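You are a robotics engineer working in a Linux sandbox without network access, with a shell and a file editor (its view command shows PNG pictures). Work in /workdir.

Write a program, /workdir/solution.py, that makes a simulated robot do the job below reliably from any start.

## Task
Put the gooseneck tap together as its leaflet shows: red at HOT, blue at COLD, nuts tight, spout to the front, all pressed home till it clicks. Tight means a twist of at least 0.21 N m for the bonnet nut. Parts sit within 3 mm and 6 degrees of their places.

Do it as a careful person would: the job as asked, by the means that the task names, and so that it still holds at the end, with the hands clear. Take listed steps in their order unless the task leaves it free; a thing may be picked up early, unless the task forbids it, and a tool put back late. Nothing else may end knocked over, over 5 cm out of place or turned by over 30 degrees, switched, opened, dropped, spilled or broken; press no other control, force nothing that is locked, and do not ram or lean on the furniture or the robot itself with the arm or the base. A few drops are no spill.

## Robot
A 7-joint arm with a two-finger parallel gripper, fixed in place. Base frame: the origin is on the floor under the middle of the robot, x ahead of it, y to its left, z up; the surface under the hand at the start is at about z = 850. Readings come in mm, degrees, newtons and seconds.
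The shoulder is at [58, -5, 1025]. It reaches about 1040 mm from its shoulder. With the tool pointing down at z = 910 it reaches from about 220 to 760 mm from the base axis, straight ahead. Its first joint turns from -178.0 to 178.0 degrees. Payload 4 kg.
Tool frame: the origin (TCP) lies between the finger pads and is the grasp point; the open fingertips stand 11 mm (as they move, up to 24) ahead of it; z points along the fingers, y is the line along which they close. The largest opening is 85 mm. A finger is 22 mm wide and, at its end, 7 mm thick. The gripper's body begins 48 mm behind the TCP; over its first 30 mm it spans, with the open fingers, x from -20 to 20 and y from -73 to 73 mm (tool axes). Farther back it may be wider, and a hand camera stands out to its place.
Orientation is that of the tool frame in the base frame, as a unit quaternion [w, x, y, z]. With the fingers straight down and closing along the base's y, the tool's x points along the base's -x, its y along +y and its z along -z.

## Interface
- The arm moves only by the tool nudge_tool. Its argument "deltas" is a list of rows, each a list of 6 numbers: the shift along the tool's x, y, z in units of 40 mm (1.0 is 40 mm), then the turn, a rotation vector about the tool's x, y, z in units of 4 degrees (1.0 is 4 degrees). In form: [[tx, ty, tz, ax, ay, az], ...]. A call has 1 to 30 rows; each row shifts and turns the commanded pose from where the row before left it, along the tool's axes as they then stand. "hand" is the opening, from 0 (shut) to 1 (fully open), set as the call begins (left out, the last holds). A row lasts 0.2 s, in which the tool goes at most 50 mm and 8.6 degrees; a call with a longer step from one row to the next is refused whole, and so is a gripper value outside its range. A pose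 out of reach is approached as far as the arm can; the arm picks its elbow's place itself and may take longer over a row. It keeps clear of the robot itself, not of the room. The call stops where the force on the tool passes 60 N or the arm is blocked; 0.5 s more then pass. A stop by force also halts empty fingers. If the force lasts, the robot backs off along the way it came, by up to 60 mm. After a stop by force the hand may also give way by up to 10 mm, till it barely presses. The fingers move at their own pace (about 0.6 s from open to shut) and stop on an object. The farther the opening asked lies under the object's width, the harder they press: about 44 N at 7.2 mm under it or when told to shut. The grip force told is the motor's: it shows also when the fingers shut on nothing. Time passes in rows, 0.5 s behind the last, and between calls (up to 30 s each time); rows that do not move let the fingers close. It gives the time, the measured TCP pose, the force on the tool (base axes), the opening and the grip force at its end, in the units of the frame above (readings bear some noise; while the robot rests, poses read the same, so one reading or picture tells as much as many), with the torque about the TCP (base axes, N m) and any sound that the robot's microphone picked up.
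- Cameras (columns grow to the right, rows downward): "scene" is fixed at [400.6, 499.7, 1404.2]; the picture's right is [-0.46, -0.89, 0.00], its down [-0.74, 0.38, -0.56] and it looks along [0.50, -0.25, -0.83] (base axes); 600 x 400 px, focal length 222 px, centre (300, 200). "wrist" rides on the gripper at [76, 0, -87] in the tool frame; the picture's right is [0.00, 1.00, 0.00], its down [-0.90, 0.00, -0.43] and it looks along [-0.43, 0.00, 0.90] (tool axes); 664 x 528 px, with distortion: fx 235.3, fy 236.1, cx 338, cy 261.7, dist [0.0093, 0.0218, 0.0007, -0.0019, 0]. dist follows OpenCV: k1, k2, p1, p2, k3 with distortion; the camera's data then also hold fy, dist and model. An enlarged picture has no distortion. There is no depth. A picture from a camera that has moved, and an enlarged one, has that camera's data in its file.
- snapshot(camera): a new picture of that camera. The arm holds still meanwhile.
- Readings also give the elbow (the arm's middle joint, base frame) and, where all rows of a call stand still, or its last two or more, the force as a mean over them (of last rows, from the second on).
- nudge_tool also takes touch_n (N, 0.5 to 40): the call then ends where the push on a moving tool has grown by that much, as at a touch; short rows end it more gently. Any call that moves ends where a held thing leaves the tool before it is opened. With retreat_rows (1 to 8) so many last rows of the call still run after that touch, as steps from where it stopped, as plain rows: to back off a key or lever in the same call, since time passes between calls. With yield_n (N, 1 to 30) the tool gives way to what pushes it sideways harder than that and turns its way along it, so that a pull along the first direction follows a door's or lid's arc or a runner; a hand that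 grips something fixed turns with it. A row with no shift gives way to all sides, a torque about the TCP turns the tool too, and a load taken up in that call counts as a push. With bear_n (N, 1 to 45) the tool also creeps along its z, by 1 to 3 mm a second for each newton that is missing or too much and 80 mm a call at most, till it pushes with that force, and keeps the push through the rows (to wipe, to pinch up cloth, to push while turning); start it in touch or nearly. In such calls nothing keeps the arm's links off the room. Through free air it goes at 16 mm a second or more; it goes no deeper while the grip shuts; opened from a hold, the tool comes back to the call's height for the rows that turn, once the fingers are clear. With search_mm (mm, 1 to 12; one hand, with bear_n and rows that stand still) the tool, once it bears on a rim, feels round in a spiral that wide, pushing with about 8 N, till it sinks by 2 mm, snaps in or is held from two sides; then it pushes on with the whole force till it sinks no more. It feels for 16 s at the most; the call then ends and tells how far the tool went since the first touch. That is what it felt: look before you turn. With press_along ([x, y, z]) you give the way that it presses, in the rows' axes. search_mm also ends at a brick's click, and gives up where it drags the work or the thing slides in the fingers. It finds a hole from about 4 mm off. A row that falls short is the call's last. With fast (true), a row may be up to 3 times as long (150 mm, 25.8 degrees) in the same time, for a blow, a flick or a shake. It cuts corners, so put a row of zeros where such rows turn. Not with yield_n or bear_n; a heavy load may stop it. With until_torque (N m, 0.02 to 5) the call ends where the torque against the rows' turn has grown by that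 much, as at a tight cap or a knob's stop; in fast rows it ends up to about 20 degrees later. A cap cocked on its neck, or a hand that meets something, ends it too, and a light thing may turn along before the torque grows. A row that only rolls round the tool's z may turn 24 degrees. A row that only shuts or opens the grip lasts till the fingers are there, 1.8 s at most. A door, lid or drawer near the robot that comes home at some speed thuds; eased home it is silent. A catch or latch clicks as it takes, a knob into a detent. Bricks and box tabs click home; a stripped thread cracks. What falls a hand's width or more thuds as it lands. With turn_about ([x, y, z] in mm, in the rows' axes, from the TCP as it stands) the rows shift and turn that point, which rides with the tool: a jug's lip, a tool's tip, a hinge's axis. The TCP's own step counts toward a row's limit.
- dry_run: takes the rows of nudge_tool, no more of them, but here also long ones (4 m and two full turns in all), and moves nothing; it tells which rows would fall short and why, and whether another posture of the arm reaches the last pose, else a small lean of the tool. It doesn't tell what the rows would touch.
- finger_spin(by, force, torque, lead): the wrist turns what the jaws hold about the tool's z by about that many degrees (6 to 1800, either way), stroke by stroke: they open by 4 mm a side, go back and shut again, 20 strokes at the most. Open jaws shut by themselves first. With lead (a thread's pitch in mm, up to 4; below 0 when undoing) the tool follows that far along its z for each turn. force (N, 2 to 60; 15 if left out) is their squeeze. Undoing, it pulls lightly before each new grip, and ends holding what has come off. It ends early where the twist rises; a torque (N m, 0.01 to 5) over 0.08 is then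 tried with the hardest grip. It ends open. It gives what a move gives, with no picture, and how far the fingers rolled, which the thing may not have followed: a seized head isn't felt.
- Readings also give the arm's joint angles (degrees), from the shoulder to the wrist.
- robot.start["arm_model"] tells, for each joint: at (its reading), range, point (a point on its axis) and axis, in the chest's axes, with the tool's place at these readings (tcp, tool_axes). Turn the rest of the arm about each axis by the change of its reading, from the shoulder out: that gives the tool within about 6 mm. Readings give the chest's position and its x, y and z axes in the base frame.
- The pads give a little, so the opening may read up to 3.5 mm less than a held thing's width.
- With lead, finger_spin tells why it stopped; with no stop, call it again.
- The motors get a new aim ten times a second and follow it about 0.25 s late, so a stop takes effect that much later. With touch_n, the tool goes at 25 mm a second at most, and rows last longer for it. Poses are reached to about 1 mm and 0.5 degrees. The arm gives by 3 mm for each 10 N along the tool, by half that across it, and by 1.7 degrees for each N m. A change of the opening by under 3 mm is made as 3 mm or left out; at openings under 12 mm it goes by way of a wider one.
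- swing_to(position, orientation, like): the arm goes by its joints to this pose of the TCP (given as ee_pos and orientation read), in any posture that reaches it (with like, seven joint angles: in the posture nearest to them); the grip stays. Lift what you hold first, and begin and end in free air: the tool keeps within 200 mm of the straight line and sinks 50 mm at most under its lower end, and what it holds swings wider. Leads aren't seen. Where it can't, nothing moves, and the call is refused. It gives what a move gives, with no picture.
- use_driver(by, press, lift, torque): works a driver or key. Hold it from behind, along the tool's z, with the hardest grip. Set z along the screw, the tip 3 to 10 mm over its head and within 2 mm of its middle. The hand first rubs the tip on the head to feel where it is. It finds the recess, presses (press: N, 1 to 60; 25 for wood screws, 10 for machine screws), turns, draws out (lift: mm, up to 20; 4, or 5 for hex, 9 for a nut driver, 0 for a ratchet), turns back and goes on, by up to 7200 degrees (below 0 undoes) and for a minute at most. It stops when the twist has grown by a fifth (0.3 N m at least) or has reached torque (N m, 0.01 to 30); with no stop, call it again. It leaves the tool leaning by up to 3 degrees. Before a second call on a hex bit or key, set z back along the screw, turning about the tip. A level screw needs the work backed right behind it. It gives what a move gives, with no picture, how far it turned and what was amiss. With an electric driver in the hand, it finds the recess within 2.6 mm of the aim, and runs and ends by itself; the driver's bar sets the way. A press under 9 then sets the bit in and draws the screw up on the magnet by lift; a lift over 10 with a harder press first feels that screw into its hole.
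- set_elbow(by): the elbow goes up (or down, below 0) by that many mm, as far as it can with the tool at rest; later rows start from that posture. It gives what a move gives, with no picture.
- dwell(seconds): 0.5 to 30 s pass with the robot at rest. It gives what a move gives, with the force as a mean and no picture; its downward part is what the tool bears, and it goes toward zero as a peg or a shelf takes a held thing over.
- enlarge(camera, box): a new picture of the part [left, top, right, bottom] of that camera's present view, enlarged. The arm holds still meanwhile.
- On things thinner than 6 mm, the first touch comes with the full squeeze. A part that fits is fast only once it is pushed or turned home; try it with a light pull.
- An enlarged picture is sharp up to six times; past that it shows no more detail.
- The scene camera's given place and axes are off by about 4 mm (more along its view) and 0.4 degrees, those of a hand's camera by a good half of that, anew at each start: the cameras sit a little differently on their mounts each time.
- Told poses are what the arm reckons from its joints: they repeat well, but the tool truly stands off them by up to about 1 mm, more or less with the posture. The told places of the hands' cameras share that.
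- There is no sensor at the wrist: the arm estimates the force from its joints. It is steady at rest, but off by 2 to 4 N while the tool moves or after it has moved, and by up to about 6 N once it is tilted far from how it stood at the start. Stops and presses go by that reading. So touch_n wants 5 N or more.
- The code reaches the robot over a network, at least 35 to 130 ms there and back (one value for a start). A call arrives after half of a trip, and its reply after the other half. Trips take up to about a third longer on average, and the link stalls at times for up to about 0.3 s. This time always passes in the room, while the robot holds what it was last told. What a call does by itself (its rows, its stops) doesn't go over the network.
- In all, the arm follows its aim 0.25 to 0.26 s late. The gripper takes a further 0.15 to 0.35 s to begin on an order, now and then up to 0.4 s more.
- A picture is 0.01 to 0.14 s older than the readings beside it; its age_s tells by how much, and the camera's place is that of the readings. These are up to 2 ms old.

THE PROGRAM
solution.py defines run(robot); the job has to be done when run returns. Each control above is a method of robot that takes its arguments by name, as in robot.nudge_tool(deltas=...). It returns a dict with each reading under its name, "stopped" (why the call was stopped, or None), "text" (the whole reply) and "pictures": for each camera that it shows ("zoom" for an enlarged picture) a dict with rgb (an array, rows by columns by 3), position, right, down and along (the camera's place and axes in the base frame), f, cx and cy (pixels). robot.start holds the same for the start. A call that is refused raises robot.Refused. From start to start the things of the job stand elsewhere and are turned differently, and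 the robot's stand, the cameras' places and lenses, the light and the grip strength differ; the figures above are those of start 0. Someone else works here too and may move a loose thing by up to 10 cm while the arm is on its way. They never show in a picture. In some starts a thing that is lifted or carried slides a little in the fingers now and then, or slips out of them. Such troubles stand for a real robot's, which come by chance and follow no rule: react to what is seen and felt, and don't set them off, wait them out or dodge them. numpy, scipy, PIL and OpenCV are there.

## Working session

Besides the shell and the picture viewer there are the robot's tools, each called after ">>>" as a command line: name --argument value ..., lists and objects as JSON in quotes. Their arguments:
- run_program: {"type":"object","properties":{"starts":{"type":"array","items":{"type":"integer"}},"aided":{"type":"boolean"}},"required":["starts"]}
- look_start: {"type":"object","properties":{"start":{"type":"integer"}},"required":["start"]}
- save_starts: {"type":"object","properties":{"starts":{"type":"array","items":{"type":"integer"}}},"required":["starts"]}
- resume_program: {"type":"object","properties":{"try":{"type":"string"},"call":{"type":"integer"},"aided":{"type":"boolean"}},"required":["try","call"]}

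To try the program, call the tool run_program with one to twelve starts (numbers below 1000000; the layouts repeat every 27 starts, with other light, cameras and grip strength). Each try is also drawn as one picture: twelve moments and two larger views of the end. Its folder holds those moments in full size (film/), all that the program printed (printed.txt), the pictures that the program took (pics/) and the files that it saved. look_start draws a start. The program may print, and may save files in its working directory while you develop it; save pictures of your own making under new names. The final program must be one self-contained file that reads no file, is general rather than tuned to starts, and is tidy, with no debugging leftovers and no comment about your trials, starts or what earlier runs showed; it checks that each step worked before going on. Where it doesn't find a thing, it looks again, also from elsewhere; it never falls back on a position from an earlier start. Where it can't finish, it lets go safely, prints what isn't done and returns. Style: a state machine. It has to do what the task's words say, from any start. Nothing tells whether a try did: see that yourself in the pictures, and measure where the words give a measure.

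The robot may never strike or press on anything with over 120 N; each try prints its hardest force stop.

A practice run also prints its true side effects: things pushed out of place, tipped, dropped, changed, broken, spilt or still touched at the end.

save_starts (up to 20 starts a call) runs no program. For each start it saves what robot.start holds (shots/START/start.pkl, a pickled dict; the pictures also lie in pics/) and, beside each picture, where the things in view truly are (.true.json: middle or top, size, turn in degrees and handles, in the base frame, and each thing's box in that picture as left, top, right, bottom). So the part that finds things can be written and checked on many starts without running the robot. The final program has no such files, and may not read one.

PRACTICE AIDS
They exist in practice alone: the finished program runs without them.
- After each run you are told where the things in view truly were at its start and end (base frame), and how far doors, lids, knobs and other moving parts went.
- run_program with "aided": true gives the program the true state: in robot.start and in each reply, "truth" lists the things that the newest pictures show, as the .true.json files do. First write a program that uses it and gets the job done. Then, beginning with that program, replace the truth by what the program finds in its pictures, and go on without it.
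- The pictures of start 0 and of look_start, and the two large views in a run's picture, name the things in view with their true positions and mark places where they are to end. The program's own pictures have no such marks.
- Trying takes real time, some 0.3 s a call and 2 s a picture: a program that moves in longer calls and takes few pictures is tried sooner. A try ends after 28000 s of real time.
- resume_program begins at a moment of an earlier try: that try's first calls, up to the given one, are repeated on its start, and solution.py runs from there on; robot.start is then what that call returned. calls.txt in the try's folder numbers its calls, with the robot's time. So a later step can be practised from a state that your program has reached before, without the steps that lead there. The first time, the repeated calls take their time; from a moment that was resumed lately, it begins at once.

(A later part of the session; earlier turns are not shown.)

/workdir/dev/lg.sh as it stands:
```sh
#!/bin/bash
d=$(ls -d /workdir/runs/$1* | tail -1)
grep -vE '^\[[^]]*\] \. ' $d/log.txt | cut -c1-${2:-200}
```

>>> run_program --starts '[0,22]'

```text
start 0: the program ran to its end; ended at 438 s after 213 calls; force stops 0; side effects: none; picture: runs/014_start0/film.png
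truly, at the start (base frame, mm): tap body middle [548.0, 195.0, 885.0], turned 61.0 degrees; hot cartridge middle [414.0, 434.0, 886.0], turned 151.0 degrees; bell cover middle [568.0, 507.0, 877.0], turned 155.0 degrees; cold cartridge middle [398.0, 247.0, 881.0], turned 138.0 degrees; bell cover middle [543.0, 592.0, 877.0], turned 67.0 degrees; drain pull rod middle [461.0, 560.0, 894.0], turned -90.0 degrees; bonnet nut middle [500.0, 415.0, 862.0], turned -90.0 degrees; cross handle middle [449.0, -11.0, 867.0], turned -143.0 degrees; bonnet nut middle [500.0, 485.0, 862.0], turned -90.0 degrees; cross handle middle [363.0, -128.0, 863.0], turned -21.0 degrees; cold button middle [608.0, -10.0, 864.0], turned 90.0 degrees; gooseneck spout middle [576.0, -91.0, 924.0], turned 0.0 degrees; tap trim tray middle [498.0, -107.0, 863.0], turned -90.0 degrees; gooseneck tap leaflet middle [765.0, 190.0, 983.0], turned -90.0 degrees
truly, at the end (base frame, mm): tap body middle [548.0, 195.0, 885.0], turned 61.0 degrees; bell cover middle [568.0, 507.0, 877.0], turned 155.0 degrees; cold cartridge middle [398.0, 247.0, 881.0], turned 138.0 degrees; bell cover middle [543.0, 592.0, 877.0], turned 67.0 degrees; drain pull rod middle [461.0, 560.0, 894.0], turned -90.0 degrees; bonnet nut middle [500.0, 415.0, 862.0], turned -90.0 degrees; cross handle middle [449.0, -11.0, 867.0], turned -143.0 degrees; bonnet nut middle [500.0, 485.0, 862.0], turned -90.0 degrees; cross handle middle [363.0, -128.0, 863.0], turned -21.0 degrees; tap parts tray middle [500.0, 490.0, 864.0], turned -90.0 degrees; saturday lid of the weekly pill box middle [632.0, 685.0, 874.0], turned to -0.0 degrees (shut 0.0, open 120.0); gooseneck tap leaflet middle [765.0, 190.0, 983.0], turned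 -90.0 degrees; friday lid of the weekly pill box middle [632.0, 717.0, 874.0], turned to -0.0 degrees (shut 0.0, open 120.0)
truly, parts that move: saturday lid of the weekly pill box turns from 0 (shut) to 120 (open) degrees: -0 at the start, -0 to -0 on the way, -0 at the end; friday lid of the weekly pill box turns from 0 (shut) to 120 (open) degrees: -0 at the start, -0 to -0 on the way, -0 at the end; uv sanitizer lid turns from 0 (shut) to 105 (open) degrees: -0 at the start, -0 to -0 on the way, -0 at the end; thursday lid of the weekly pill box turns from 0 (shut) to 120 (open) degrees: -0 at the start, -0 to -0 on the way, -0 at the end
!! SETBACK LOCATE cold cartridge the cold cartridge is not to be found
!! SETBACK LOCATE cold cartridge the cold cartridge is not to be found
!! SETBACK LOCATE cold cartridge the cold cartridge is not to be found
!! SETBACK LOCATE cold cartridge the cold cartridge is not to be found
!! SETBACK LOCATE cold cartridge the cold cartridge is not to be found
!! SETBACK LOCATE cold cartridge the cold cartridge is not to be found
!! SETBACK LOCATE cold cartridge the cold cartridge is not to be found
!! SETBACK LOCATE cold cartridge the cold cartridge is not to be found
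Stopped, because the cold cartridge is not to be found. Not done: cold cartridge, bonnet nut, bonnet nut, bell cover, bell cover, pull rod, spout, cross handle, cross handle, hot button, cold button.

start 22: the program ran to its end; ended at 1034 s after 421 calls; force stops 0; side effects: none; picture: runs/014_start22/film.png
truly, at the start (base frame, mm): tap body middle [504.0, 100.0, 885.0], turned 81.0 degrees; hot cartridge middle [387.0, 342.0, 886.0], turned 134.0 degrees; bell cover middle [518.0, 378.0, 877.0], turned 159.0 degrees; cold cartridge middle [365.0, 176.0, 881.0], turned 81.0 degrees; bell cover middle [408.0, 493.0, 877.0], turned -100.0 degrees; drain pull rod middle [461.0, 460.0, 894.0], turned -90.0 degrees; bonnet nut middle [500.0, 315.0, 862.0], turned -90.0 degrees; cross handle middle [448.0, -311.0, 867.0], turned 13.0 degrees; hot button middle [523.0, -254.0, 862.0], turned 56.0 degrees; bonnet nut middle [509.0, 437.0, 862.0], turned 91.0 degrees; cross handle middle [397.0, -207.0, 867.0], turned 13.0 degrees; cold button middle [619.0, -60.0, 859.0], turned -3.0 degrees; gooseneck spout middle [578.0, -194.0, 924.0], turned 0.0 degrees; tap trim tray middle [500.0, -210.0, 863.0], turned -90.0 degrees; gooseneck tap leaflet middle [765.0, 90.0, 983.0], turned -90.0 degrees
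truly, at the end (base frame, mm): tap body middle [504.0, 100.0, 885.0], turned 80.0 degrees; bell cover middle [512.0, 150.0, 914.0], turned 160.0 degrees; bell cover middle [496.0, 49.0, 914.0], turned -64.0 degrees; drain pull rod middle [483.0, 105.0, 931.0], turned -90.0 degrees; cross handle middle [448.0, -311.0, 867.0], turned 12.0 degrees; hot button middle [523.0, -254.0, 862.0], turned 56.0 degrees; cross handle middle [496.0, 50.0, 952.0], turned -99.0 degrees; cold button middle [619.0, -60.0, 859.0], turned -3.0 degrees; gooseneck spout middle [536.0, 94.0, 962.0], turned 80.0 degrees; tap trim tray middle [500.0, -210.0, 863.0], turned -90.0 degrees; gold ring middle [692.0, -375.0, 857.0], turned 90.0 degrees; silver ring middle [692.0, -410.0, 857.0], turned 90.0 degrees; jewelry tray middle [720.0, -450.0, 858.0], turned -90.0 degrees; reading glasses middle [742.0, -470.0, 862.0], turned -86.0 degrees; uv sanitizer start button middle [878.0, -255.0, 888.0], slid to -0.0 (shut 0.0, open 3.0)
truly, parts that move: saturday lid of the weekly pill box turns from 0 (shut) to 120 (open) degrees: -0 at the start, -0 to -0 on the way, -0 at the end; friday lid of the weekly pill box turns from 0 (shut) to 120 (open) degrees: -0 at the start, -0 to -0 on the way, -0 at the end; uv sanitizer start button slides from 0 (shut) to 3 (open) mm: -0 at the start, -0 to -0 on the way, -0 at the end
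!! SETBACK PICK hot cartridge the hot cartridge has slipped out
!! SETBACK LOCATE cold cartridge the cold cartridge is not to be found
!! SETBACK LOCATE cold cartridge the cold cartridge is not to be found
!! SETBACK LOCATE cold cartridge the cold cartridge is not to be found
!! SETBACK LOCATE cold cartridge the cold cartridge is not to be found
Traceback (most recent call last):
  File "solution.py", line 1725, in run
    job.run()
    ~~~~~~~^^
  File "solution.py", line 1288, in run
    state = getattr(self, state.name.lower())()
  File "solution.py", line 1461, in pick
    plans = self.planner.plans_to_turn(part, self.spots[-6:] + [np.r_[part.middle[:2], part.points[:, 2].min()]])
  File "solution.py", line 1236, in plans_to_turn
    rest = kind.rests[upside_down] @ spun(-side + 180 * (pitch < 0))
           ~~~~~~~~~~^^^^^^^^^^^^^
TypeError: tuple indices must be integers or slices, not numpy.bool
```

```bash
cd /workdir && dev/lg.sh 014_start22 190 | grep -v "== \|find " | awk '!/confirm cold cart/ || ++n<5' | head -120
```

```text
[32 82s] calibrated [0.86 -2.26 -0.52] [-0.01 0.09 -0.] [503.79 99.86 849.89] 80.52255560106946 [669.3 85.85 849.41]
[32 172s] #### step 0 after call 32
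[36 194s] confirm hot cartridge 0.72 [386.6 342. 886.] -44.3 0.0 | truth off [-0.4 -0. 0.] yaw 134.0 tilt 0
[38 197s] plan 0 [0. 0. 62.47] 0 0 20.8 None
[40 199s] hover 0.72 [0.43 -0.23 0.01]
[43 204s] !! SETBACK PICK hot cartridge the hot cartridge has slipped out
[50 212s] confirm hot cartridge 0.69 [388.1 341.7 887.] -234.7 0.1 | truth off [1.1 -0.3 1.] yaw 134.0 tilt 0
[52 215s] plan 0 [0. 0. 62.47] -240 0 20.8 None
[54 217s] hover 0.74 [0.38 0.2 -0.01]
[59 228s] body 0.73 0.7 [0. 0. 0.] [-0.03 0.08 0.] -0.13
[60 229s] in hand [0.46 0.72] [(([0.35, -0.03, 0.06]), ([-0.06, -0.11, 0.51])), (([-0.81, 0., 3.12]), ([-0.36, -0.52, 2.78]))]
[63 235s] touch at gap 21.9 [0.45 0.15 21.89]
[66 242s] pressed to gap 0.1 [1. -1.15 0.08] 0
[73 253s] confirm tap body 0.71 [503.7 100. 884.9] 80.4 0.0 | truth off [-0.3 -0. -0.1] yaw 81.0 tilt 0
[73 254s] check 0.63 [0.02 -0.29 0.58] 0.9 5.5 False False
[73 254s] #### step 1 after call 73
[77 262s] confirm cold cartridge 0.2 [365.3 175.8 881.8] 80.7 0.0 | truth off [0.3 -0.2 0.8] yaw 81.0 tilt 0
[85 282s] confirm cold cartridge 0.2 [365.1 175.8 881.8] -98.8 0.0 | truth off [0.1 -0.2 0.8] yaw 81.0 tilt 0
[101 323s] !! SETBACK LOCATE cold cartridge the cold cartridge is not to be found
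[125 392s] confirm cold cartridge 0.24 [364.9 175.9 882.1] 81.7 0.1 | truth off [-0.1 -0.1 1.1] yaw 81.0 tilt 0
[125 401s] !! SETBACK LOCATE cold cartridge the cold cartridge is not to be found
[150 466s] confirm cold cartridge 0.24 [365.3 176. 881.9] 81.5 0.0 | truth off [0.3 -0. 0.9] yaw 81.0 tilt 0
[150 475s] !! SETBACK LOCATE cold cartridge the cold cartridge is not to be found
[173 544s] !! SETBACK LOCATE cold cartridge the cold cartridge is not to be found
[198 609s] plan 8 [0. 0. 62.47] -20 0 20.8 None
[200 610s] hover 0.51 [0. 0.29 0.]
[205 619s] body 0.61 0.64 [0. 0. 0.] [0.24 0.04 0.] -0.04
[206 620s] in hand [0.53 0.58] [(([-0.15, 0.02, 0.09]), ([0.03, -0.43, 0.13])), (([-0.96, -0.02, 0.63]), ([-0.04, -0.84, 3.4]))]
[209 625s] touch at gap 21.1 [0.23 -0.2 21.12]
[211 629s] pressed to gap 0.3 [0.29 -0.68 0.31] 0
[218 638s] confirm tap body 0.69 [504. 99.8 901.9] 80.6 0.0 | truth off [-0. -0.2 16.9] yaw 81.0 tilt 0
[218 638s] check 0.57 [0.05 -0.65 0.59] 0.1 3.5 False False
[218 638s] #### step 2 after call 218
[223 648s] confirm bonnet nut 0.74 [499.8 315. 863.1] 30.0 0.0 | truth off [-0.2 0. 1.1] yaw -90.0 tilt 0
[226 653s] plan 13 [0. 0. 25.24] -90 0 43 None
[228 655s] hover 0.76 [-0.11 0.42 0.]
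[233 666s] body 0.62 0.6 [0. 0. 0.] [-0.29 0.03 -0.] -0.25
[234 667s] in hand [0.16 0.66] [(([0.21, -0.13, 0.25]), ([-0.16, -0.28, -1.41])), (([0.43, -0.25, -3.73]), ([-1.34, -1.63, -0.72]))]
[237 674s] touch at gap 5.9 [0.62 -0.08 5.86]
[239 789s] spun to gap 1.8 [0.53 -0.1 1.76]
[241 793s] tight True 0.51 0.03
[247 801s] confirm tap body 0.67 [504.3 99.7 901.9] 80.4 0.0 | truth off [0.3 -0.3 16.9] yaw 81.0 tilt 0
[247 801s] check 0.65 [0.04 0.25 0.65] 0.6 7.0 False True
[247 801s] #### step 3 after call 247
[251 807s] confirm bonnet nut 0.69 [508.9 437.1 862.6] 30.8 0.0 | truth off [-0.1 0.1 0.6] yaw 91.0 tilt 0
[253 811s] plan 13 [0. 0. 25.24] 90 0 43 None
[255 814s] hover 0.8 [-0.06 0.01 0.02]
[260 824s] body 0.63 0.67 [0. 0. 0.] [-0.31 0.18 0.] -0.12
[261 826s] in hand [0.75 0.71] [(([0.09, 0.17, -0.12]), ([0.18, -0.69, 0.06])), (([0., 0.14, -0.16]), ([0.44, -1.51, 0.13]))]
[264 835s] touch at gap 5.4 [0.07 0.05 5.37]
[266 977s] spun to gap -0.6 [-0.25 0.37 -0.63]
[270 984s] tight True 0.59 -0.19
[276 991s] confirm tap body 0.68 [503.9 99.8 901.9] 80.5 0.0 | truth off [-0.1 -0.2 16.9] yaw 81.0 tilt 0
[276 991s] check 0.7 [-0. 0.02 0.26] 0.2 3.9 False True
[276 991s] #### step 4 after call 276
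[280 998s] confirm bell cover 0.7 [407.7 493.1 877.5] 0.1 0.0 | truth off [-0.3 0.1 0.5] yaw -100.0 tilt 0
[282 1000s] plan 0 [0. 0. 35.16] -180 0 56.9 None
[284 1002s] hover 0.62 [0.1 -0. 0.01]
[289 1017s] body 0.64 0.66 [0. 0. 0.] [0.06 -0.01 0.] -0.12
[290 1018s] in hand [0.68 0.72] [(([0.07, 0.02, 0.1]), ([0.06, 0.11, 0.])), (([-2.2, -0.01, 0.72]), ([0.17, -1.72, 0.09]))]
[293 1029s] touch at gap 0.1 [-0.26 -0.36 0.06]
[295 1036s] pressed to gap -0.0 [-0.25 -0.52 -0.03] 0
[302 1046s] confirm tap body 0.66 [504.1 99.8 901.9] 80.5 0.0 | truth off [0.1 -0.2 16.9] yaw 81.0 tilt 0
[302 1047s] check 0.64 [-0.11 -0.25 0.1] 0.5 0.0 False False
[302 1047s] #### step 5 after call 302
[306 1052s] confirm bell cover 0.59 [517.7 378.2 877.3] 0.1 0.0 | truth off [-0.3 0.2 0.3] yaw 159.0 tilt 0
[308 1055s] plan 0 [0. 0. 35.16] -120 0 56.9 None
[310 1057s] hover 0.6 [-0.09 0.01 0.]
[315 1068s] body 0.65 0.61 [0. 0. 0.] [-0.05 -0.02 0.] 0.05
[316 1070s] in hand [0.65 0.64] [(([0.02, -0.02, -0.09]), ([-0.17, 0.19, -0.])), (([0.3, -0.01, -0.18]), ([-0.22, 0.45, -0.01]))]
[319 1080s] touch at gap 0.1 [0.05 0.18 0.11]
[321 1086s] pressed to gap -0.1 [0.32 0.14 -0.09] 0
[328 1097s] confirm tap body 0.65 [504. 99.8 901.9] 80.5 0.0 | truth off [-0. -0.2 16.9] yaw 81.0 tilt 0
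[328 1097s] check 0.71 [-0.26 0.45 0.29] 0.6 0.0 False False
[328 1097s] #### step 6 after call 328
[332 1103s] confirm pull rod 0.66 [460.7 460.3 893.8] 0.8 1.9 | truth off [-0.3 0.3 -0.2] yaw -90.0 tilt 2
[334 1105s] plan 3 [0. 0. 85.99] -120 0 27 None
[336 1106s] hover 0.67 [0.01 -0.04 0.]
[343 1120s] body 0.69 0.65 [0. 0. 0.] [-0.1 0.04 -0.] 0.15
[344 1121s] in hand [0.73 0.74] [(([-0.02, 0.11, -0.05]), ([-0.14, 0.06, 0.])), (([0.5, 0.14, -0.75]), ([-0.22, -0.03, 0.01]))]
[347 1128s] touch at gap 0.2 [0.08 -0.66 0.21]
[349 1133s] pressed to gap 0.0 [0.67 -1.22 0.] 0
[356 1144s] confirm tap body 0.65 [503.9 99.8 901.9] 80.6 0.0 | truth off [-0.1 -0.2 16.9] yaw 81.0 tilt 0
[356 1144s] check 0.29 [0.5 -0.42 1.36] 0.5 0.0 False False
[356 1144s] #### step 7 after call 356
[360 1149s] confirm spout 0.77 [578. -194. 923.3] -0.0 1.8 | truth off [-0. 0. -0.7] yaw 0.0 tilt 2
[362 1153s] plan 6 [0. 0. 102.47] 90 0 27.9 None
[364 1155s] hover 0.83 [-0.03 -0.1 -0.]
[371 1172s] body 0.54 0.49 [0. 0. 0.] [0.02 -0.11 -0.] -0.12
[372 1173s] in hand [0.48 0.64] [(([0.01, -0.01, -0.09]), ([-0.16, 0.09, 0.44])), (([-2.16, -0.01, 0.88]), ([-0.14, -0.05, 0.39]))]
[375 1179s] touch at gap 19.0 [0.43 1.11 19.05]
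[377 1187s] touch at gap 0.4 [0.87 0.35 0.45]
[379 1193s] pressed to gap -12.3 [0.98 -1.43 -12.26] 1
[386 1204s] confirm tap body 0.56 [504.2 99.7 909.9] 80.5 0.0 | truth off [0.2 -0.3 24.9] yaw 81.0 tilt 0
[386 1205s] check 0.69 [-0. 0.17 -0.] 0.2 0.5 True False
[386 1205s] #### step 8 after call 386
[390 1215s] confirm cross handle 0.48 [397.2 -206.8 866.5] 14.2 0.0 | truth off [0.2 0.2 -0.5] yaw 13.0 tilt 0
[393 1221s] plan 11 [0. 0. 26.3] -225 0 47.8 None
[395 1224s] hover 0.44 [-0.15 -0.18 -0.]
[400 1238s] body 0.53 0.52 [0. 0. 0.] [0.02 0.02 0.] 0.17
[401 1239s] in hand [0.5 0.61] [(([-0.22, -0.07, -0.09]), ([-0.18, 0.44, -0.61])), (([-3.09, 0.07, 2.66]), ([-0.89, -0.03, 0.48]))]
[404 1244s] touch at gap 10.6 [-0.16 0.06 10.63]
[406 1260s] touch at gap -2.1 [2.13 -2.22 -2.15]
[407 1263s] pressed to gap -3.3 [2.29 -2.45 -3.33] 1
[416 1287s] confirm tap body 0.54 [520.1 97.2 939.9] 80.4 0.0 | truth off [16.1 -2.8 54.9] yaw 81.0 tilt 0
[416 1288s] check 0.43 [-0.31 0.12 -0.18] 1.0 1.5 True False
[416 1288s] #### step 9 after call 416
[421 1301s] confirm cross handle 0.47 [448.3 -311. 867.5] 10.7 180.0 | truth off [0.3 0. 0.5] yaw 13.0 tilt 0
[421 1301s] Traceback (most recent call last): File "solution.py", line 1725, in run job.run() ~~~~~~~^^ File "solution.py", line 1288, in run state = getattr(self, state.name.lower())() Fil
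```

```bash
cd /workdir; wc -l src/*.py; cat src/a_geometry.py src/b_models.py
```

```text
  250 src/a_geometry.py
  179 src/b_models.py
  223 src/c_vision.py
  137 src/d_arm.py
  136 src/e_bench.py
  119 src/f_eye.py
  115 src/g_finder.py
   94 src/h_planner.py
  396 src/j_job.py
 1649 total
"""Assembles the gooseneck tap in the order of its leaflet.

Parts are found by fitting their edges in pictures of the hand camera, carried on paths that are
checked against a model of the bench, and pressed or screwed home by feel. The job itself is the
state machine in class Job. Lengths are in mm, angles in degrees and forces in newtons.
"""
import collections
import enum
import functools
import itertools
from dataclasses import dataclass

import cv2
import numpy as np
from scipy.optimize import least_squares
from scipy.spatial import cKDTree
from scipy.spatial.transform import Rotation

# ---------------------------------------------------------------------------------------------
# Geometry
# ---------------------------------------------------------------------------------------------

X_AXIS, Y_AXIS, UP = np.eye(3)


def norm(v):
    return np.linalg.norm(v, axis=-1)


def unit(v):
    v = np.asarray(v, float)
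    return v / np.maximum(norm(v), 1e-9)[..., None]


def rot(vector):
    return Rotation.from_rotvec(np.array(vector, float), degrees=True).as_matrix()


def rotvec(R):
    return Rotation.from_matrix(R).as_rotvec(degrees=True)


def wrap(angle, period=360):
    return (angle + period / 2) % period - period / 2


def heading(v):
    return np.degrees(np.arctan2(v[1], v[0]))


def level(angle):
    """The horizontal unit vector(s) at that heading."""
    a = np.radians(angle)
    return np.stack([np.cos(a), np.sin(a), 0 * a], -1)


def angle_between(a, b):
    return np.degrees(np.arccos(np.clip(unit(a) @ unit(b), -1, 1)))


def rotation_onto(a, b):
    """The least rotation that takes direction a to direction b."""
    axis = np.cross(a, b)
    return rot(unit(axis if norm(axis) > 1e-9 else X_AXIS) * angle_between(a, b))


def pointing_down(yaw, pitch=0):
    """Tool axes with the fingers down, then pitched toward the heading `yaw`."""
    return rot(UP * yaw) @ rot(-Y_AXIS * pitch) @ np.diag([-1., 1., -1.])


def disc(radius, step):
    """A horizontal grid of shifts within a radius."""
    ticks = np.arange(-int(radius / step), int(radius / step) + 1) * step
    grid = np.array([(x, y, 0.) for x in ticks for y in ticks])
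    return grid[norm(grid) <= radius + 1e-6]


class Pose:
    def __init__(self, p=(0, 0, 0), R=np.eye(3)):
        self.p, self.R = np.array(p, float), R

    def __matmul__(self, other):
        if isinstance(other, Pose):
            return Pose(self.p + self.R @ other.p, self.R @ other.R)
        return np.asarray(other) @ self.R.T + self.p

    def local(self, points):
        return (points - self.p) @ self.R

    def inverse(self):
        return Pose(-self.p @ self.R, self.R.T)

    def shifted(self, v):
        return Pose(self.p + v, self.R)

    def turned(self, R, about=None):
        about = self.p if about is None else about
        return Pose(about + R @ (self.p - about), R @ self.R)

    @property
    def axis(self):
        return self.R[:, 2]

    @property
    def yaw(self):
        return heading(self.R[:, 1]) - 90

    @property
    def tilt(self):
        return angle_between(self.axis, UP)


def spun(angle, p=(0, 0, 0)):
    return Pose(p, rot(UP * angle))


def polyline(corners, spacing=1.5):
    """Points along straight edges, with their tangents."""
    points, tangents = [], []
    for a, b in zip(np.array(corners[:-1], float), np.array(corners[1:], float)):
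        n = max(1, int(norm(b - a) / spacing))
        points.append(a + (b - a) * ((np.arange(n) + .5) / n)[:, None])
        tangents.append(np.tile(unit(b - a), (n, 1)))
    return np.vstack(points), np.vstack(tangents)


def joined(curves):
    curves = list(curves) + [(np.zeros((0, 3)), np.zeros((0, 3)))]
    return np.vstack([c[0] for c in curves]), np.vstack([c[1] for c in curves])


class Box:
    """A box that hides and obstructs, but has no edges to be matched."""

    def __init__(self, xs, ys, zs, frame=Pose()):
        spans = np.sort(np.array([xs, ys, zs], float))
        self.half = (spans[:, 1] - spans[:, 0]) / 2
        self.frame = frame @ Pose(spans.mean(1))
        self.corners = self.frame @ (np.array(list(itertools.product((-1, 1), repeat=3))) * self.half)
        self.paint = None

    def contains(self, points):
        return (np.abs(self.frame.local(points)) < self.half).all(-1)

    def edges(self, eye):
        return []

    def surface(self, spacing):
        ticks = [np.linspace(-h, h, int(2 * h / spacing / 1.5) + 2) for h in self.half]
        grid = np.stack(np.meshgrid(*ticks), -1).reshape(-1, 3)
        return self.frame @ grid[(np.abs(grid) > self.half - 1e-6).any(1)]


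class Turned:
    """A solid of revolution, or a prism of `sides` flats, given by its (radius, height) profile.

    The profile runs up the outside and on into the bore. `rims` are the indices of its corners
    that show as edges."""
    CELL = 0.1

    def __init__(self, profile, rims=(), at=(0, 0, 0), axis=UP, sides=0, paint=None):
        self.profile = np.array(profile, float)
        self.frame = Pose(at, rotation_onto(UP, unit(axis)))
        self.sides, self.paint = sides, paint
        self.foot = self.profile[:, 1].min() - 1
        outline = [(-1, profile[0][1])] + list(profile) + [(-1, profile[-1][1])]
        outline = np.round((np.array(outline) - (0, self.foot)) / self.CELL).astype(np.int32)
        section = cv2.fillPoly(np.zeros(outline.max(0)[::-1] + 10, np.uint8), [outline], 1)
        self.section = cv2.erode(section, np.ones((5, 5), np.uint8)) > 0
        self.creases = [self.ring(*profile[i]) for i in rims]
        if sides:
            (r, low), (_, high) = profile[0], profile[1]
            self.creases += [polyline([c + UP * low, c + UP * high]) for c in self.polygon(r)[1:]]

    def polygon(self, r):
        return level((np.arange(self.sides + 1) + .5) * 360 / self.sides) * r / np.cos(np.pi / self.sides)

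    def ring(self, r, h, spacing=1.2):
        if self.sides:
            return polyline(self.polygon(r) + UP * h, spacing)
        angles = np.linspace(0, 360, max(8, int(2 * np.pi * r / spacing)), endpoint=False)
        return level(angles) * r + UP * h, level(angles + 90)

    def contains(self, points):
        q = self.frame.local(points)
        if self.sides:
            r = (q @ level(np.arange(self.sides) * 360 / self.sides).T).max(-1)
        else:
            r = np.hypot(q[..., 0], q[..., 1])
        rows, columns = self.section.shape
        return self.section[np.clip((q[..., 2] - self.foot) / self.CELL, 0, rows - 1).astype(int),
                            np.minimum(r / self.CELL, columns - 1).astype(int)]

    def edges(self, eye):
        """Creases, and the outlines of the walls as they are seen from `eye`."""
        curves, eye = list(self.creases), self.frame.local(eye)
        for (r0, h0), (r1, h1) in zip(self.profile[:-1], self.profile[1:]):
            if h1 - h0 < 3 or self.sides:
                continue
            cosine = (r0 + (r1 - r0) / (h1 - h0) * (eye[2] - h0)) / max(norm(eye[:2]), 1e-6)
            if abs(cosine) < 0.97:
                for side in (-1, 1):
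                    out = level(heading(eye) + side * np.degrees(np.arccos(cosine)))
                    curves.append(polyline([out * r0 + UP * h0, out * r1 + UP * h1]))
        return [(self.frame @ p, t @ self.frame.R.T) for p, t in curves]

    def surface(self, spacing):
        rings = [self.ring(r, h, spacing)[0] for r, h in self.profile]
        for a, b in zip(self.profile[:-1], self.profile[1:]):
            steps = np.linspace(a, b, int(norm(b - a) / spacing) + 2)[1:-1]
            rings += [self.ring(r, h, spacing)[0] for r, h in steps]
        return self.frame @ np.vstack(rings)


class Shape:
    """A rigid thing made of solids, with further edges given as lines."""

    def __init__(self, solids, lines=(), spacing=4):
        self.solids, self.lines = solids, list(lines)
        self.paint = next((s.paint for s in solids if s.paint), None)
        self.surface = np.vstack([s.surface(spacing) for s in solids])
        self.middle = (self.surface.min(0) + self.surface.max(0)) / 2
        self.radius = norm(self.surface - self.middle).max()

    def contains(self, points):
        return np.any([s.contains(points) for s in self.solids], 0)

    def edges(self, eye):
        return joined(self.lines + [c for s in self.solids for c in s.edges(eye)])


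class Placed:
    """A shape at a pose, to serve as one solid of a larger shape."""

    def __init__(self, shape, frame):
        self.shape, self.frame, self.paint = shape, frame, None

    def contains(self, points):
        points = self.frame.local(points)
        inside = norm(points - self.shape.middle) < self.shape.radius + 1
        inside[inside] = self.shape.contains(points[inside])
        return inside

    def edges(self, eye):
        points, tangents = self.shape.edges(self.frame.local(eye))
        return [(self.frame @ points, tangents @ self.frame.R.T)]

    def surface(self, spacing):
        return self.frame @ self.shape.surface


# ---------------------------------------------------------------------------------------------
# The parts of the tap, and the hand. A part's z axis points up when it is assembled. The tap
# body's x runs from HOT to COLD, and its front is toward -y.
# ---------------------------------------------------------------------------------------------

SEAT_SPACING = 51
GUIDE_OFFSET = 20.5
TABLE_HEIGHT = 850
TRAY_FLOOR, TRAY_RIM = 5, 8


def body_shape():
    seat = [(15, 40), (15, 58), (12.4, 58), (12.4, 70), (9.7, 70), (9.7, 42)]
    solids = [Turned(seat, (3, 4), at=(side * SEAT_SPACING, 0, 0)) for side in (-1, 1)]
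    solids += [Turned([(14, 40), (14, 64), (9.4, 64), (8.4, 63), (8.4, 42)], (1, 3)),
               Turned([(5.9, 40), (5.9, 66), (3.9, 66), (2.7, 65), (2.7, 42)], (1, 3), at=(0, GUIDE_OFFSET, 0)),
               Box((-95, 95), (-45, 45), (0, 27.5)), Box((-70, 60), (-25, 25), (27.5, 39))]
    plate = [polyline([(-64, y, 40), (50, y, 40)], 3) for y in (-26, 26)] + [polyline([(-78, -12, 40), (-78, 12, 40)], 3)]
    block = polyline([(-95, -45, 28), (95, -45, 28), (95, 45, 28), (-95, 45, 28), (-95, -45, 28)], 6)
    return Shape(solids, plate + [block])


def cartridge_shape(colour):
    lugs = [Turned([(2, 8.5), (2, 12)], (1,), at=(0, 0, 27), axis=side * Y_AXIS, sides=4, paint=colour)
            for side in (-1, 1)]
    return Shape([Turned([(8, 0), (9, 1), (9, 30)], (2,), paint=colour),
                  Turned([(3.9, 30), (3.9, 60.8), (2.9, 62)], (1, 2))] + lugs)


def handle_shape():
    arm = [(3.6, 9), (3, 18.3), (4.3, 21.5), (4.3, 24.7), (3.3, 27.6)]
    hub = Turned([(10, 0), (10, 24), (6.6, 24), (5.5, 23), (5.5, 18)], (1, 2, 3), paint="metal")
    return Shape([hub] + [Turned(arm, at=(0, 0, 12.8), axis=level(a), paint="metal") for a in (0., 90., 180., 270.)])


def spout_shape():
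    bend = [np.array([0, 34.2 * (np.cos(a) - 1), 97 + 34.2 * np.sin(a)]) for a in np.linspace(0, np.pi, 10)]
    solids = [Turned([(8, 0), (8, 22), (13, 22), (13, 27), (10.6, 30), (7.4, 30), (7.4, 97)], (3, 4)),
              Turned([(9.4, 78.6), (9.4, 90.6), (7.4, 90.6), (7.4, 97)], (0, 1), at=(0, -68.4, 0))]
    return Shape(solids + [Turned([(7.4, 0), (7.4, norm(b - a))], at=a, axis=b - a, paint="metal")
                           for a, b in zip(bend[:-1], bend[1:])])


def button_shape(colour):
    return Shape([Turned([(4.1, 0), (4.9, 1), (4.9, 6), (9, 6), (9, 15)], (0, 3, 4), paint=colour)])


def leaflet_shape():
    """A board on a stand. It faces -x, and its origin is the middle of its foot."""
    board = Pose((0, 0, 0), rot(Y_AXIS * 30))
    outline = [board @ corner for corner in ((0, -210, 0), (0, -210, 305), (0, 210, 305), (0, 210, 0), (0, -210, 0))]
    return Shape([Box((0.5, 8), (-210, 210), (0, 305), board)], [polyline(outline, 10)], spacing=10)


BODY = body_shape()
NUT = Shape([Turned([(15, 0), (15, 10.5)], (0, 1), sides=6),
             Turned([(14.5, 10.5), (14.5, 14), (4.8, 14), (4.8, 10.6)], (1, 2), paint="metal")])
BELL = Shape([Turned([(23, 0), (21.8, 3), (21.8, 32), (10.5, 45), (4.7, 45), (4.7, 40)], (2, 3, 4), paint="metal")])
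ROD = Shape([Turned([(2.2, 0), (2.2, 59.6), (7, 61), (7, 75.6), (5, 78)], (3, 4), paint="metal")])
HANDLE, SPOUT = handle_shape(), spout_shape()
LEAFLET = leaflet_shape()


def lying(height, tilt=90, roll=0):
    """A part that has tipped over, with its origin at that height."""
    return Pose(UP * height, rot(Y_AXIS * tilt) @ rot(UP * roll))


ALL_ROUND = tuple(range(0, 360, 20))


@dataclass(eq=False)
class Kind:
    """What is known of a kind of part. Heights are along its own axis."""
    name: str
    shape: Shape
    period: int                  # the least turn about its axis that leaves it the same; 0 if it is round
    rests: tuple = (Pose(),)     # the ways it can rest on a level surface, upright first
    seat: float = 0              # the height of its origin in the assembled tap
    entry: float = 0             # how far over that it first reaches its seat
    engaged: float = 0           # and how far over it, it is surely past all rims
    seatings: tuple = ALL_ROUND  # the turns at which it goes in
    width: float = 0             # between the fingers
    grip: tuple = (0, 0)         # the heights between which the fingers may touch it
    sides: tuple = ALL_ROUND     # the headings of the hand that grip it well
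    press: float = 0             # the force that brings it home
    clicks: bool = False
    flat_top: bool = False       # whether the fingertips can press it home
    holder: Shape = None         # what it stands in, on its tray
    sidestep: float = 0          # how far to the front it has to come down, to pass the rod's knob

    def headings(self, rest, step):
        """The rest, turned to all headings that look different."""
        period = 360 if 1 < rest.tilt < 179 else self.period
        count = max(1, int(period / step))
        return [spun(k * period / count) @ rest for k in range(count)]


def cartridge_kind(name, colour):
    return Kind(name, cartridge_shape(colour), 180, (Pose(), lying(9)), seat=42, entry=28, engaged=25,
                seatings=(0, 180), width=7.8, grip=(38, 61), press=28, flat_top=True)


def button_kind(name, colour):
    return Kind(name, button_shape(colour), 0, (Pose(), lying(9), lying(15, 180)), seat=108, entry=6, engaged=3.5,
                width=18, grip=(7.5, 15), press=25, clicks=True, flat_top=True)


BODY_KIND = Kind("tap body", BODY, 360)
HOT_CARTRIDGE, COLD_CARTRIDGE = cartridge_kind("hot cartridge", "red"), cartridge_kind("cold cartridge", "blue")
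HOT_BUTTON, COLD_BUTTON = button_kind("hot button", "red"), button_kind("cold button", "blue")
NUT_KIND = Kind("bonnet nut", NUT, 60, (Pose(), lying(15), lying(14, 180)), seat=62, entry=42, engaged=11,
                width=30, grip=(1.5, 10.5), sides=tuple(range(30, 360, 60)))
BELL_KIND = Kind("bell cover", BELL, 0, (Pose(), lying(23, 92), lying(45, 180)), seat=42, entry=62, engaged=5,
                 width=43.9, grip=(13, 32), press=20)
ROD_KIND = Kind("pull rod", ROD, 0, (Pose(), lying(2.2, 85.5)), seat=42, entry=24, engaged=15,
                width=14, grip=(61.5, 75.5), press=15,
                holder=Shape([Turned([(6, 0), (6, 22), (2.6, 22), (2.6, 1)], (0, 1))]))
SPOUT_KIND = Kind("spout", SPOUT, 360, (Pose(), lying(13, 93), lying(13, -93)), seat=42, entry=22, engaged=16,
                  seatings=(0,), width=14.9, grip=(78, 100), sides=(90, 270), press=45, clicks=True, sidestep=6,
                  holder=Shape([Turned([(11, 0), (11, 21), (8.5, 21), (8.5, 1)])]))
HANDLE_KIND = Kind("cross handle", HANDLE, 90, (Pose(), lying(24, 180)), seat=90, entry=14, engaged=9,
                   seatings=(0, 90, 180, 270), width=34.8, grip=(3, 17), sides=(45, 135, 225, 315), press=30,
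                   clicks=True, flat_top=True)

HOT, COLD, CENTRE, GUIDE = (-SEAT_SPACING, 0), (SEAT_SPACING, 0), (0, 0), (0, GUIDE_OFFSET)
STEPS = [(HOT_CARTRIDGE, HOT), (COLD_CARTRIDGE, COLD), (NUT_KIND, HOT), (NUT_KIND, COLD),
         (BELL_KIND, HOT), (BELL_KIND, COLD), (ROD_KIND, GUIDE), (SPOUT_KIND, CENTRE),
         (HANDLE_KIND, HOT), (HANDLE_KIND, COLD), (HOT_BUTTON, HOT), (COLD_BUTTON, COLD)]

MOUNT = Pose((76, 0, -86.5), np.array([[0, 1, 0], [-.90032, 0, -.43523], [-.43523, 0, .90032]]).T)
FULL_OPENING = 85
PAD_HALF_WIDTH = 11


def fingertip(opening):
    """How far the fingertips stand ahead of the TCP; they move on an arc."""
    return np.sqrt(57.5 ** 2 - (opening / 2 - 5.7) ** 2) - 33


class Hand:
    """The gripper, its camera and the wrist as boxes in the tool frame."""

    def __init__(self, opening):
        w, tip = opening / 2, fingertip(opening)
        self.solids = [Box((-20, 20), (-38, 38), (-80, -48)), Box((-38, 38), (-38, 38), (-140, -76)),
                       Box((-58, -30), (-17, 17), (-135, -98)), Box((-47, 47), (-47, 47), (-355, -136)),
                       Box((-22, 22), (-22, 22), (-25, 1), MOUNT),
                       Box((30, 85), (-12, 12), (-135, -98)), Box((40, 100), (-47, 47), (-185, -140))]
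        for s in (-1, 1):
            self.solids += [Box((-11, 11), (s * w, s * (w + 7.5)), (tip - 38, tip)),
                            Box((-8, 8), (s * w, s * (w + 16)), (tip - 38, tip - 7)),
                            Box((-14, 14), (s * w, s * (w + 24)), (tip - 55, tip - 32)),
                            Box((-20, 20), (s * w, s * min(w + 34, 73)), (-80, tip - 44)),
                            Box((-14, 14), (s * 30, s * 70), (-92, tip - 64))]
        self.corners = np.vstack([b.corners for b in self.solids])
        self.axes = np.hstack([b.frame.R for b in self.solids])
        self.centres = np.hstack([b.frame.p @ b.frame.R for b in self.solids])
        self.halves = np.hstack([b.half for b in self.solids])
        self.middle, self.radius = np.zeros(3), 120

    def contains(self, points):
        return np.any([b.contains(points) for b in self.solids], 0)

    def distance(self, points):
        """The least distance of these points from the hand; below zero inside of it."""
        if not len(points):
            return np.inf
        beyond = (np.abs(points @ self.axes - self.centres) - self.halves).reshape(-1, 3)
        worst = np.maximum(np.maximum(beyond[:, 0], beyond[:, 1]), beyond[:, 2])
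        least = worst.min()
        return least if least <= 0 else norm(np.maximum(beyond[worst <= least * 1.74], 0)).min()


@functools.lru_cache(None)
def hand_at(opening):
    return Hand(opening)
```

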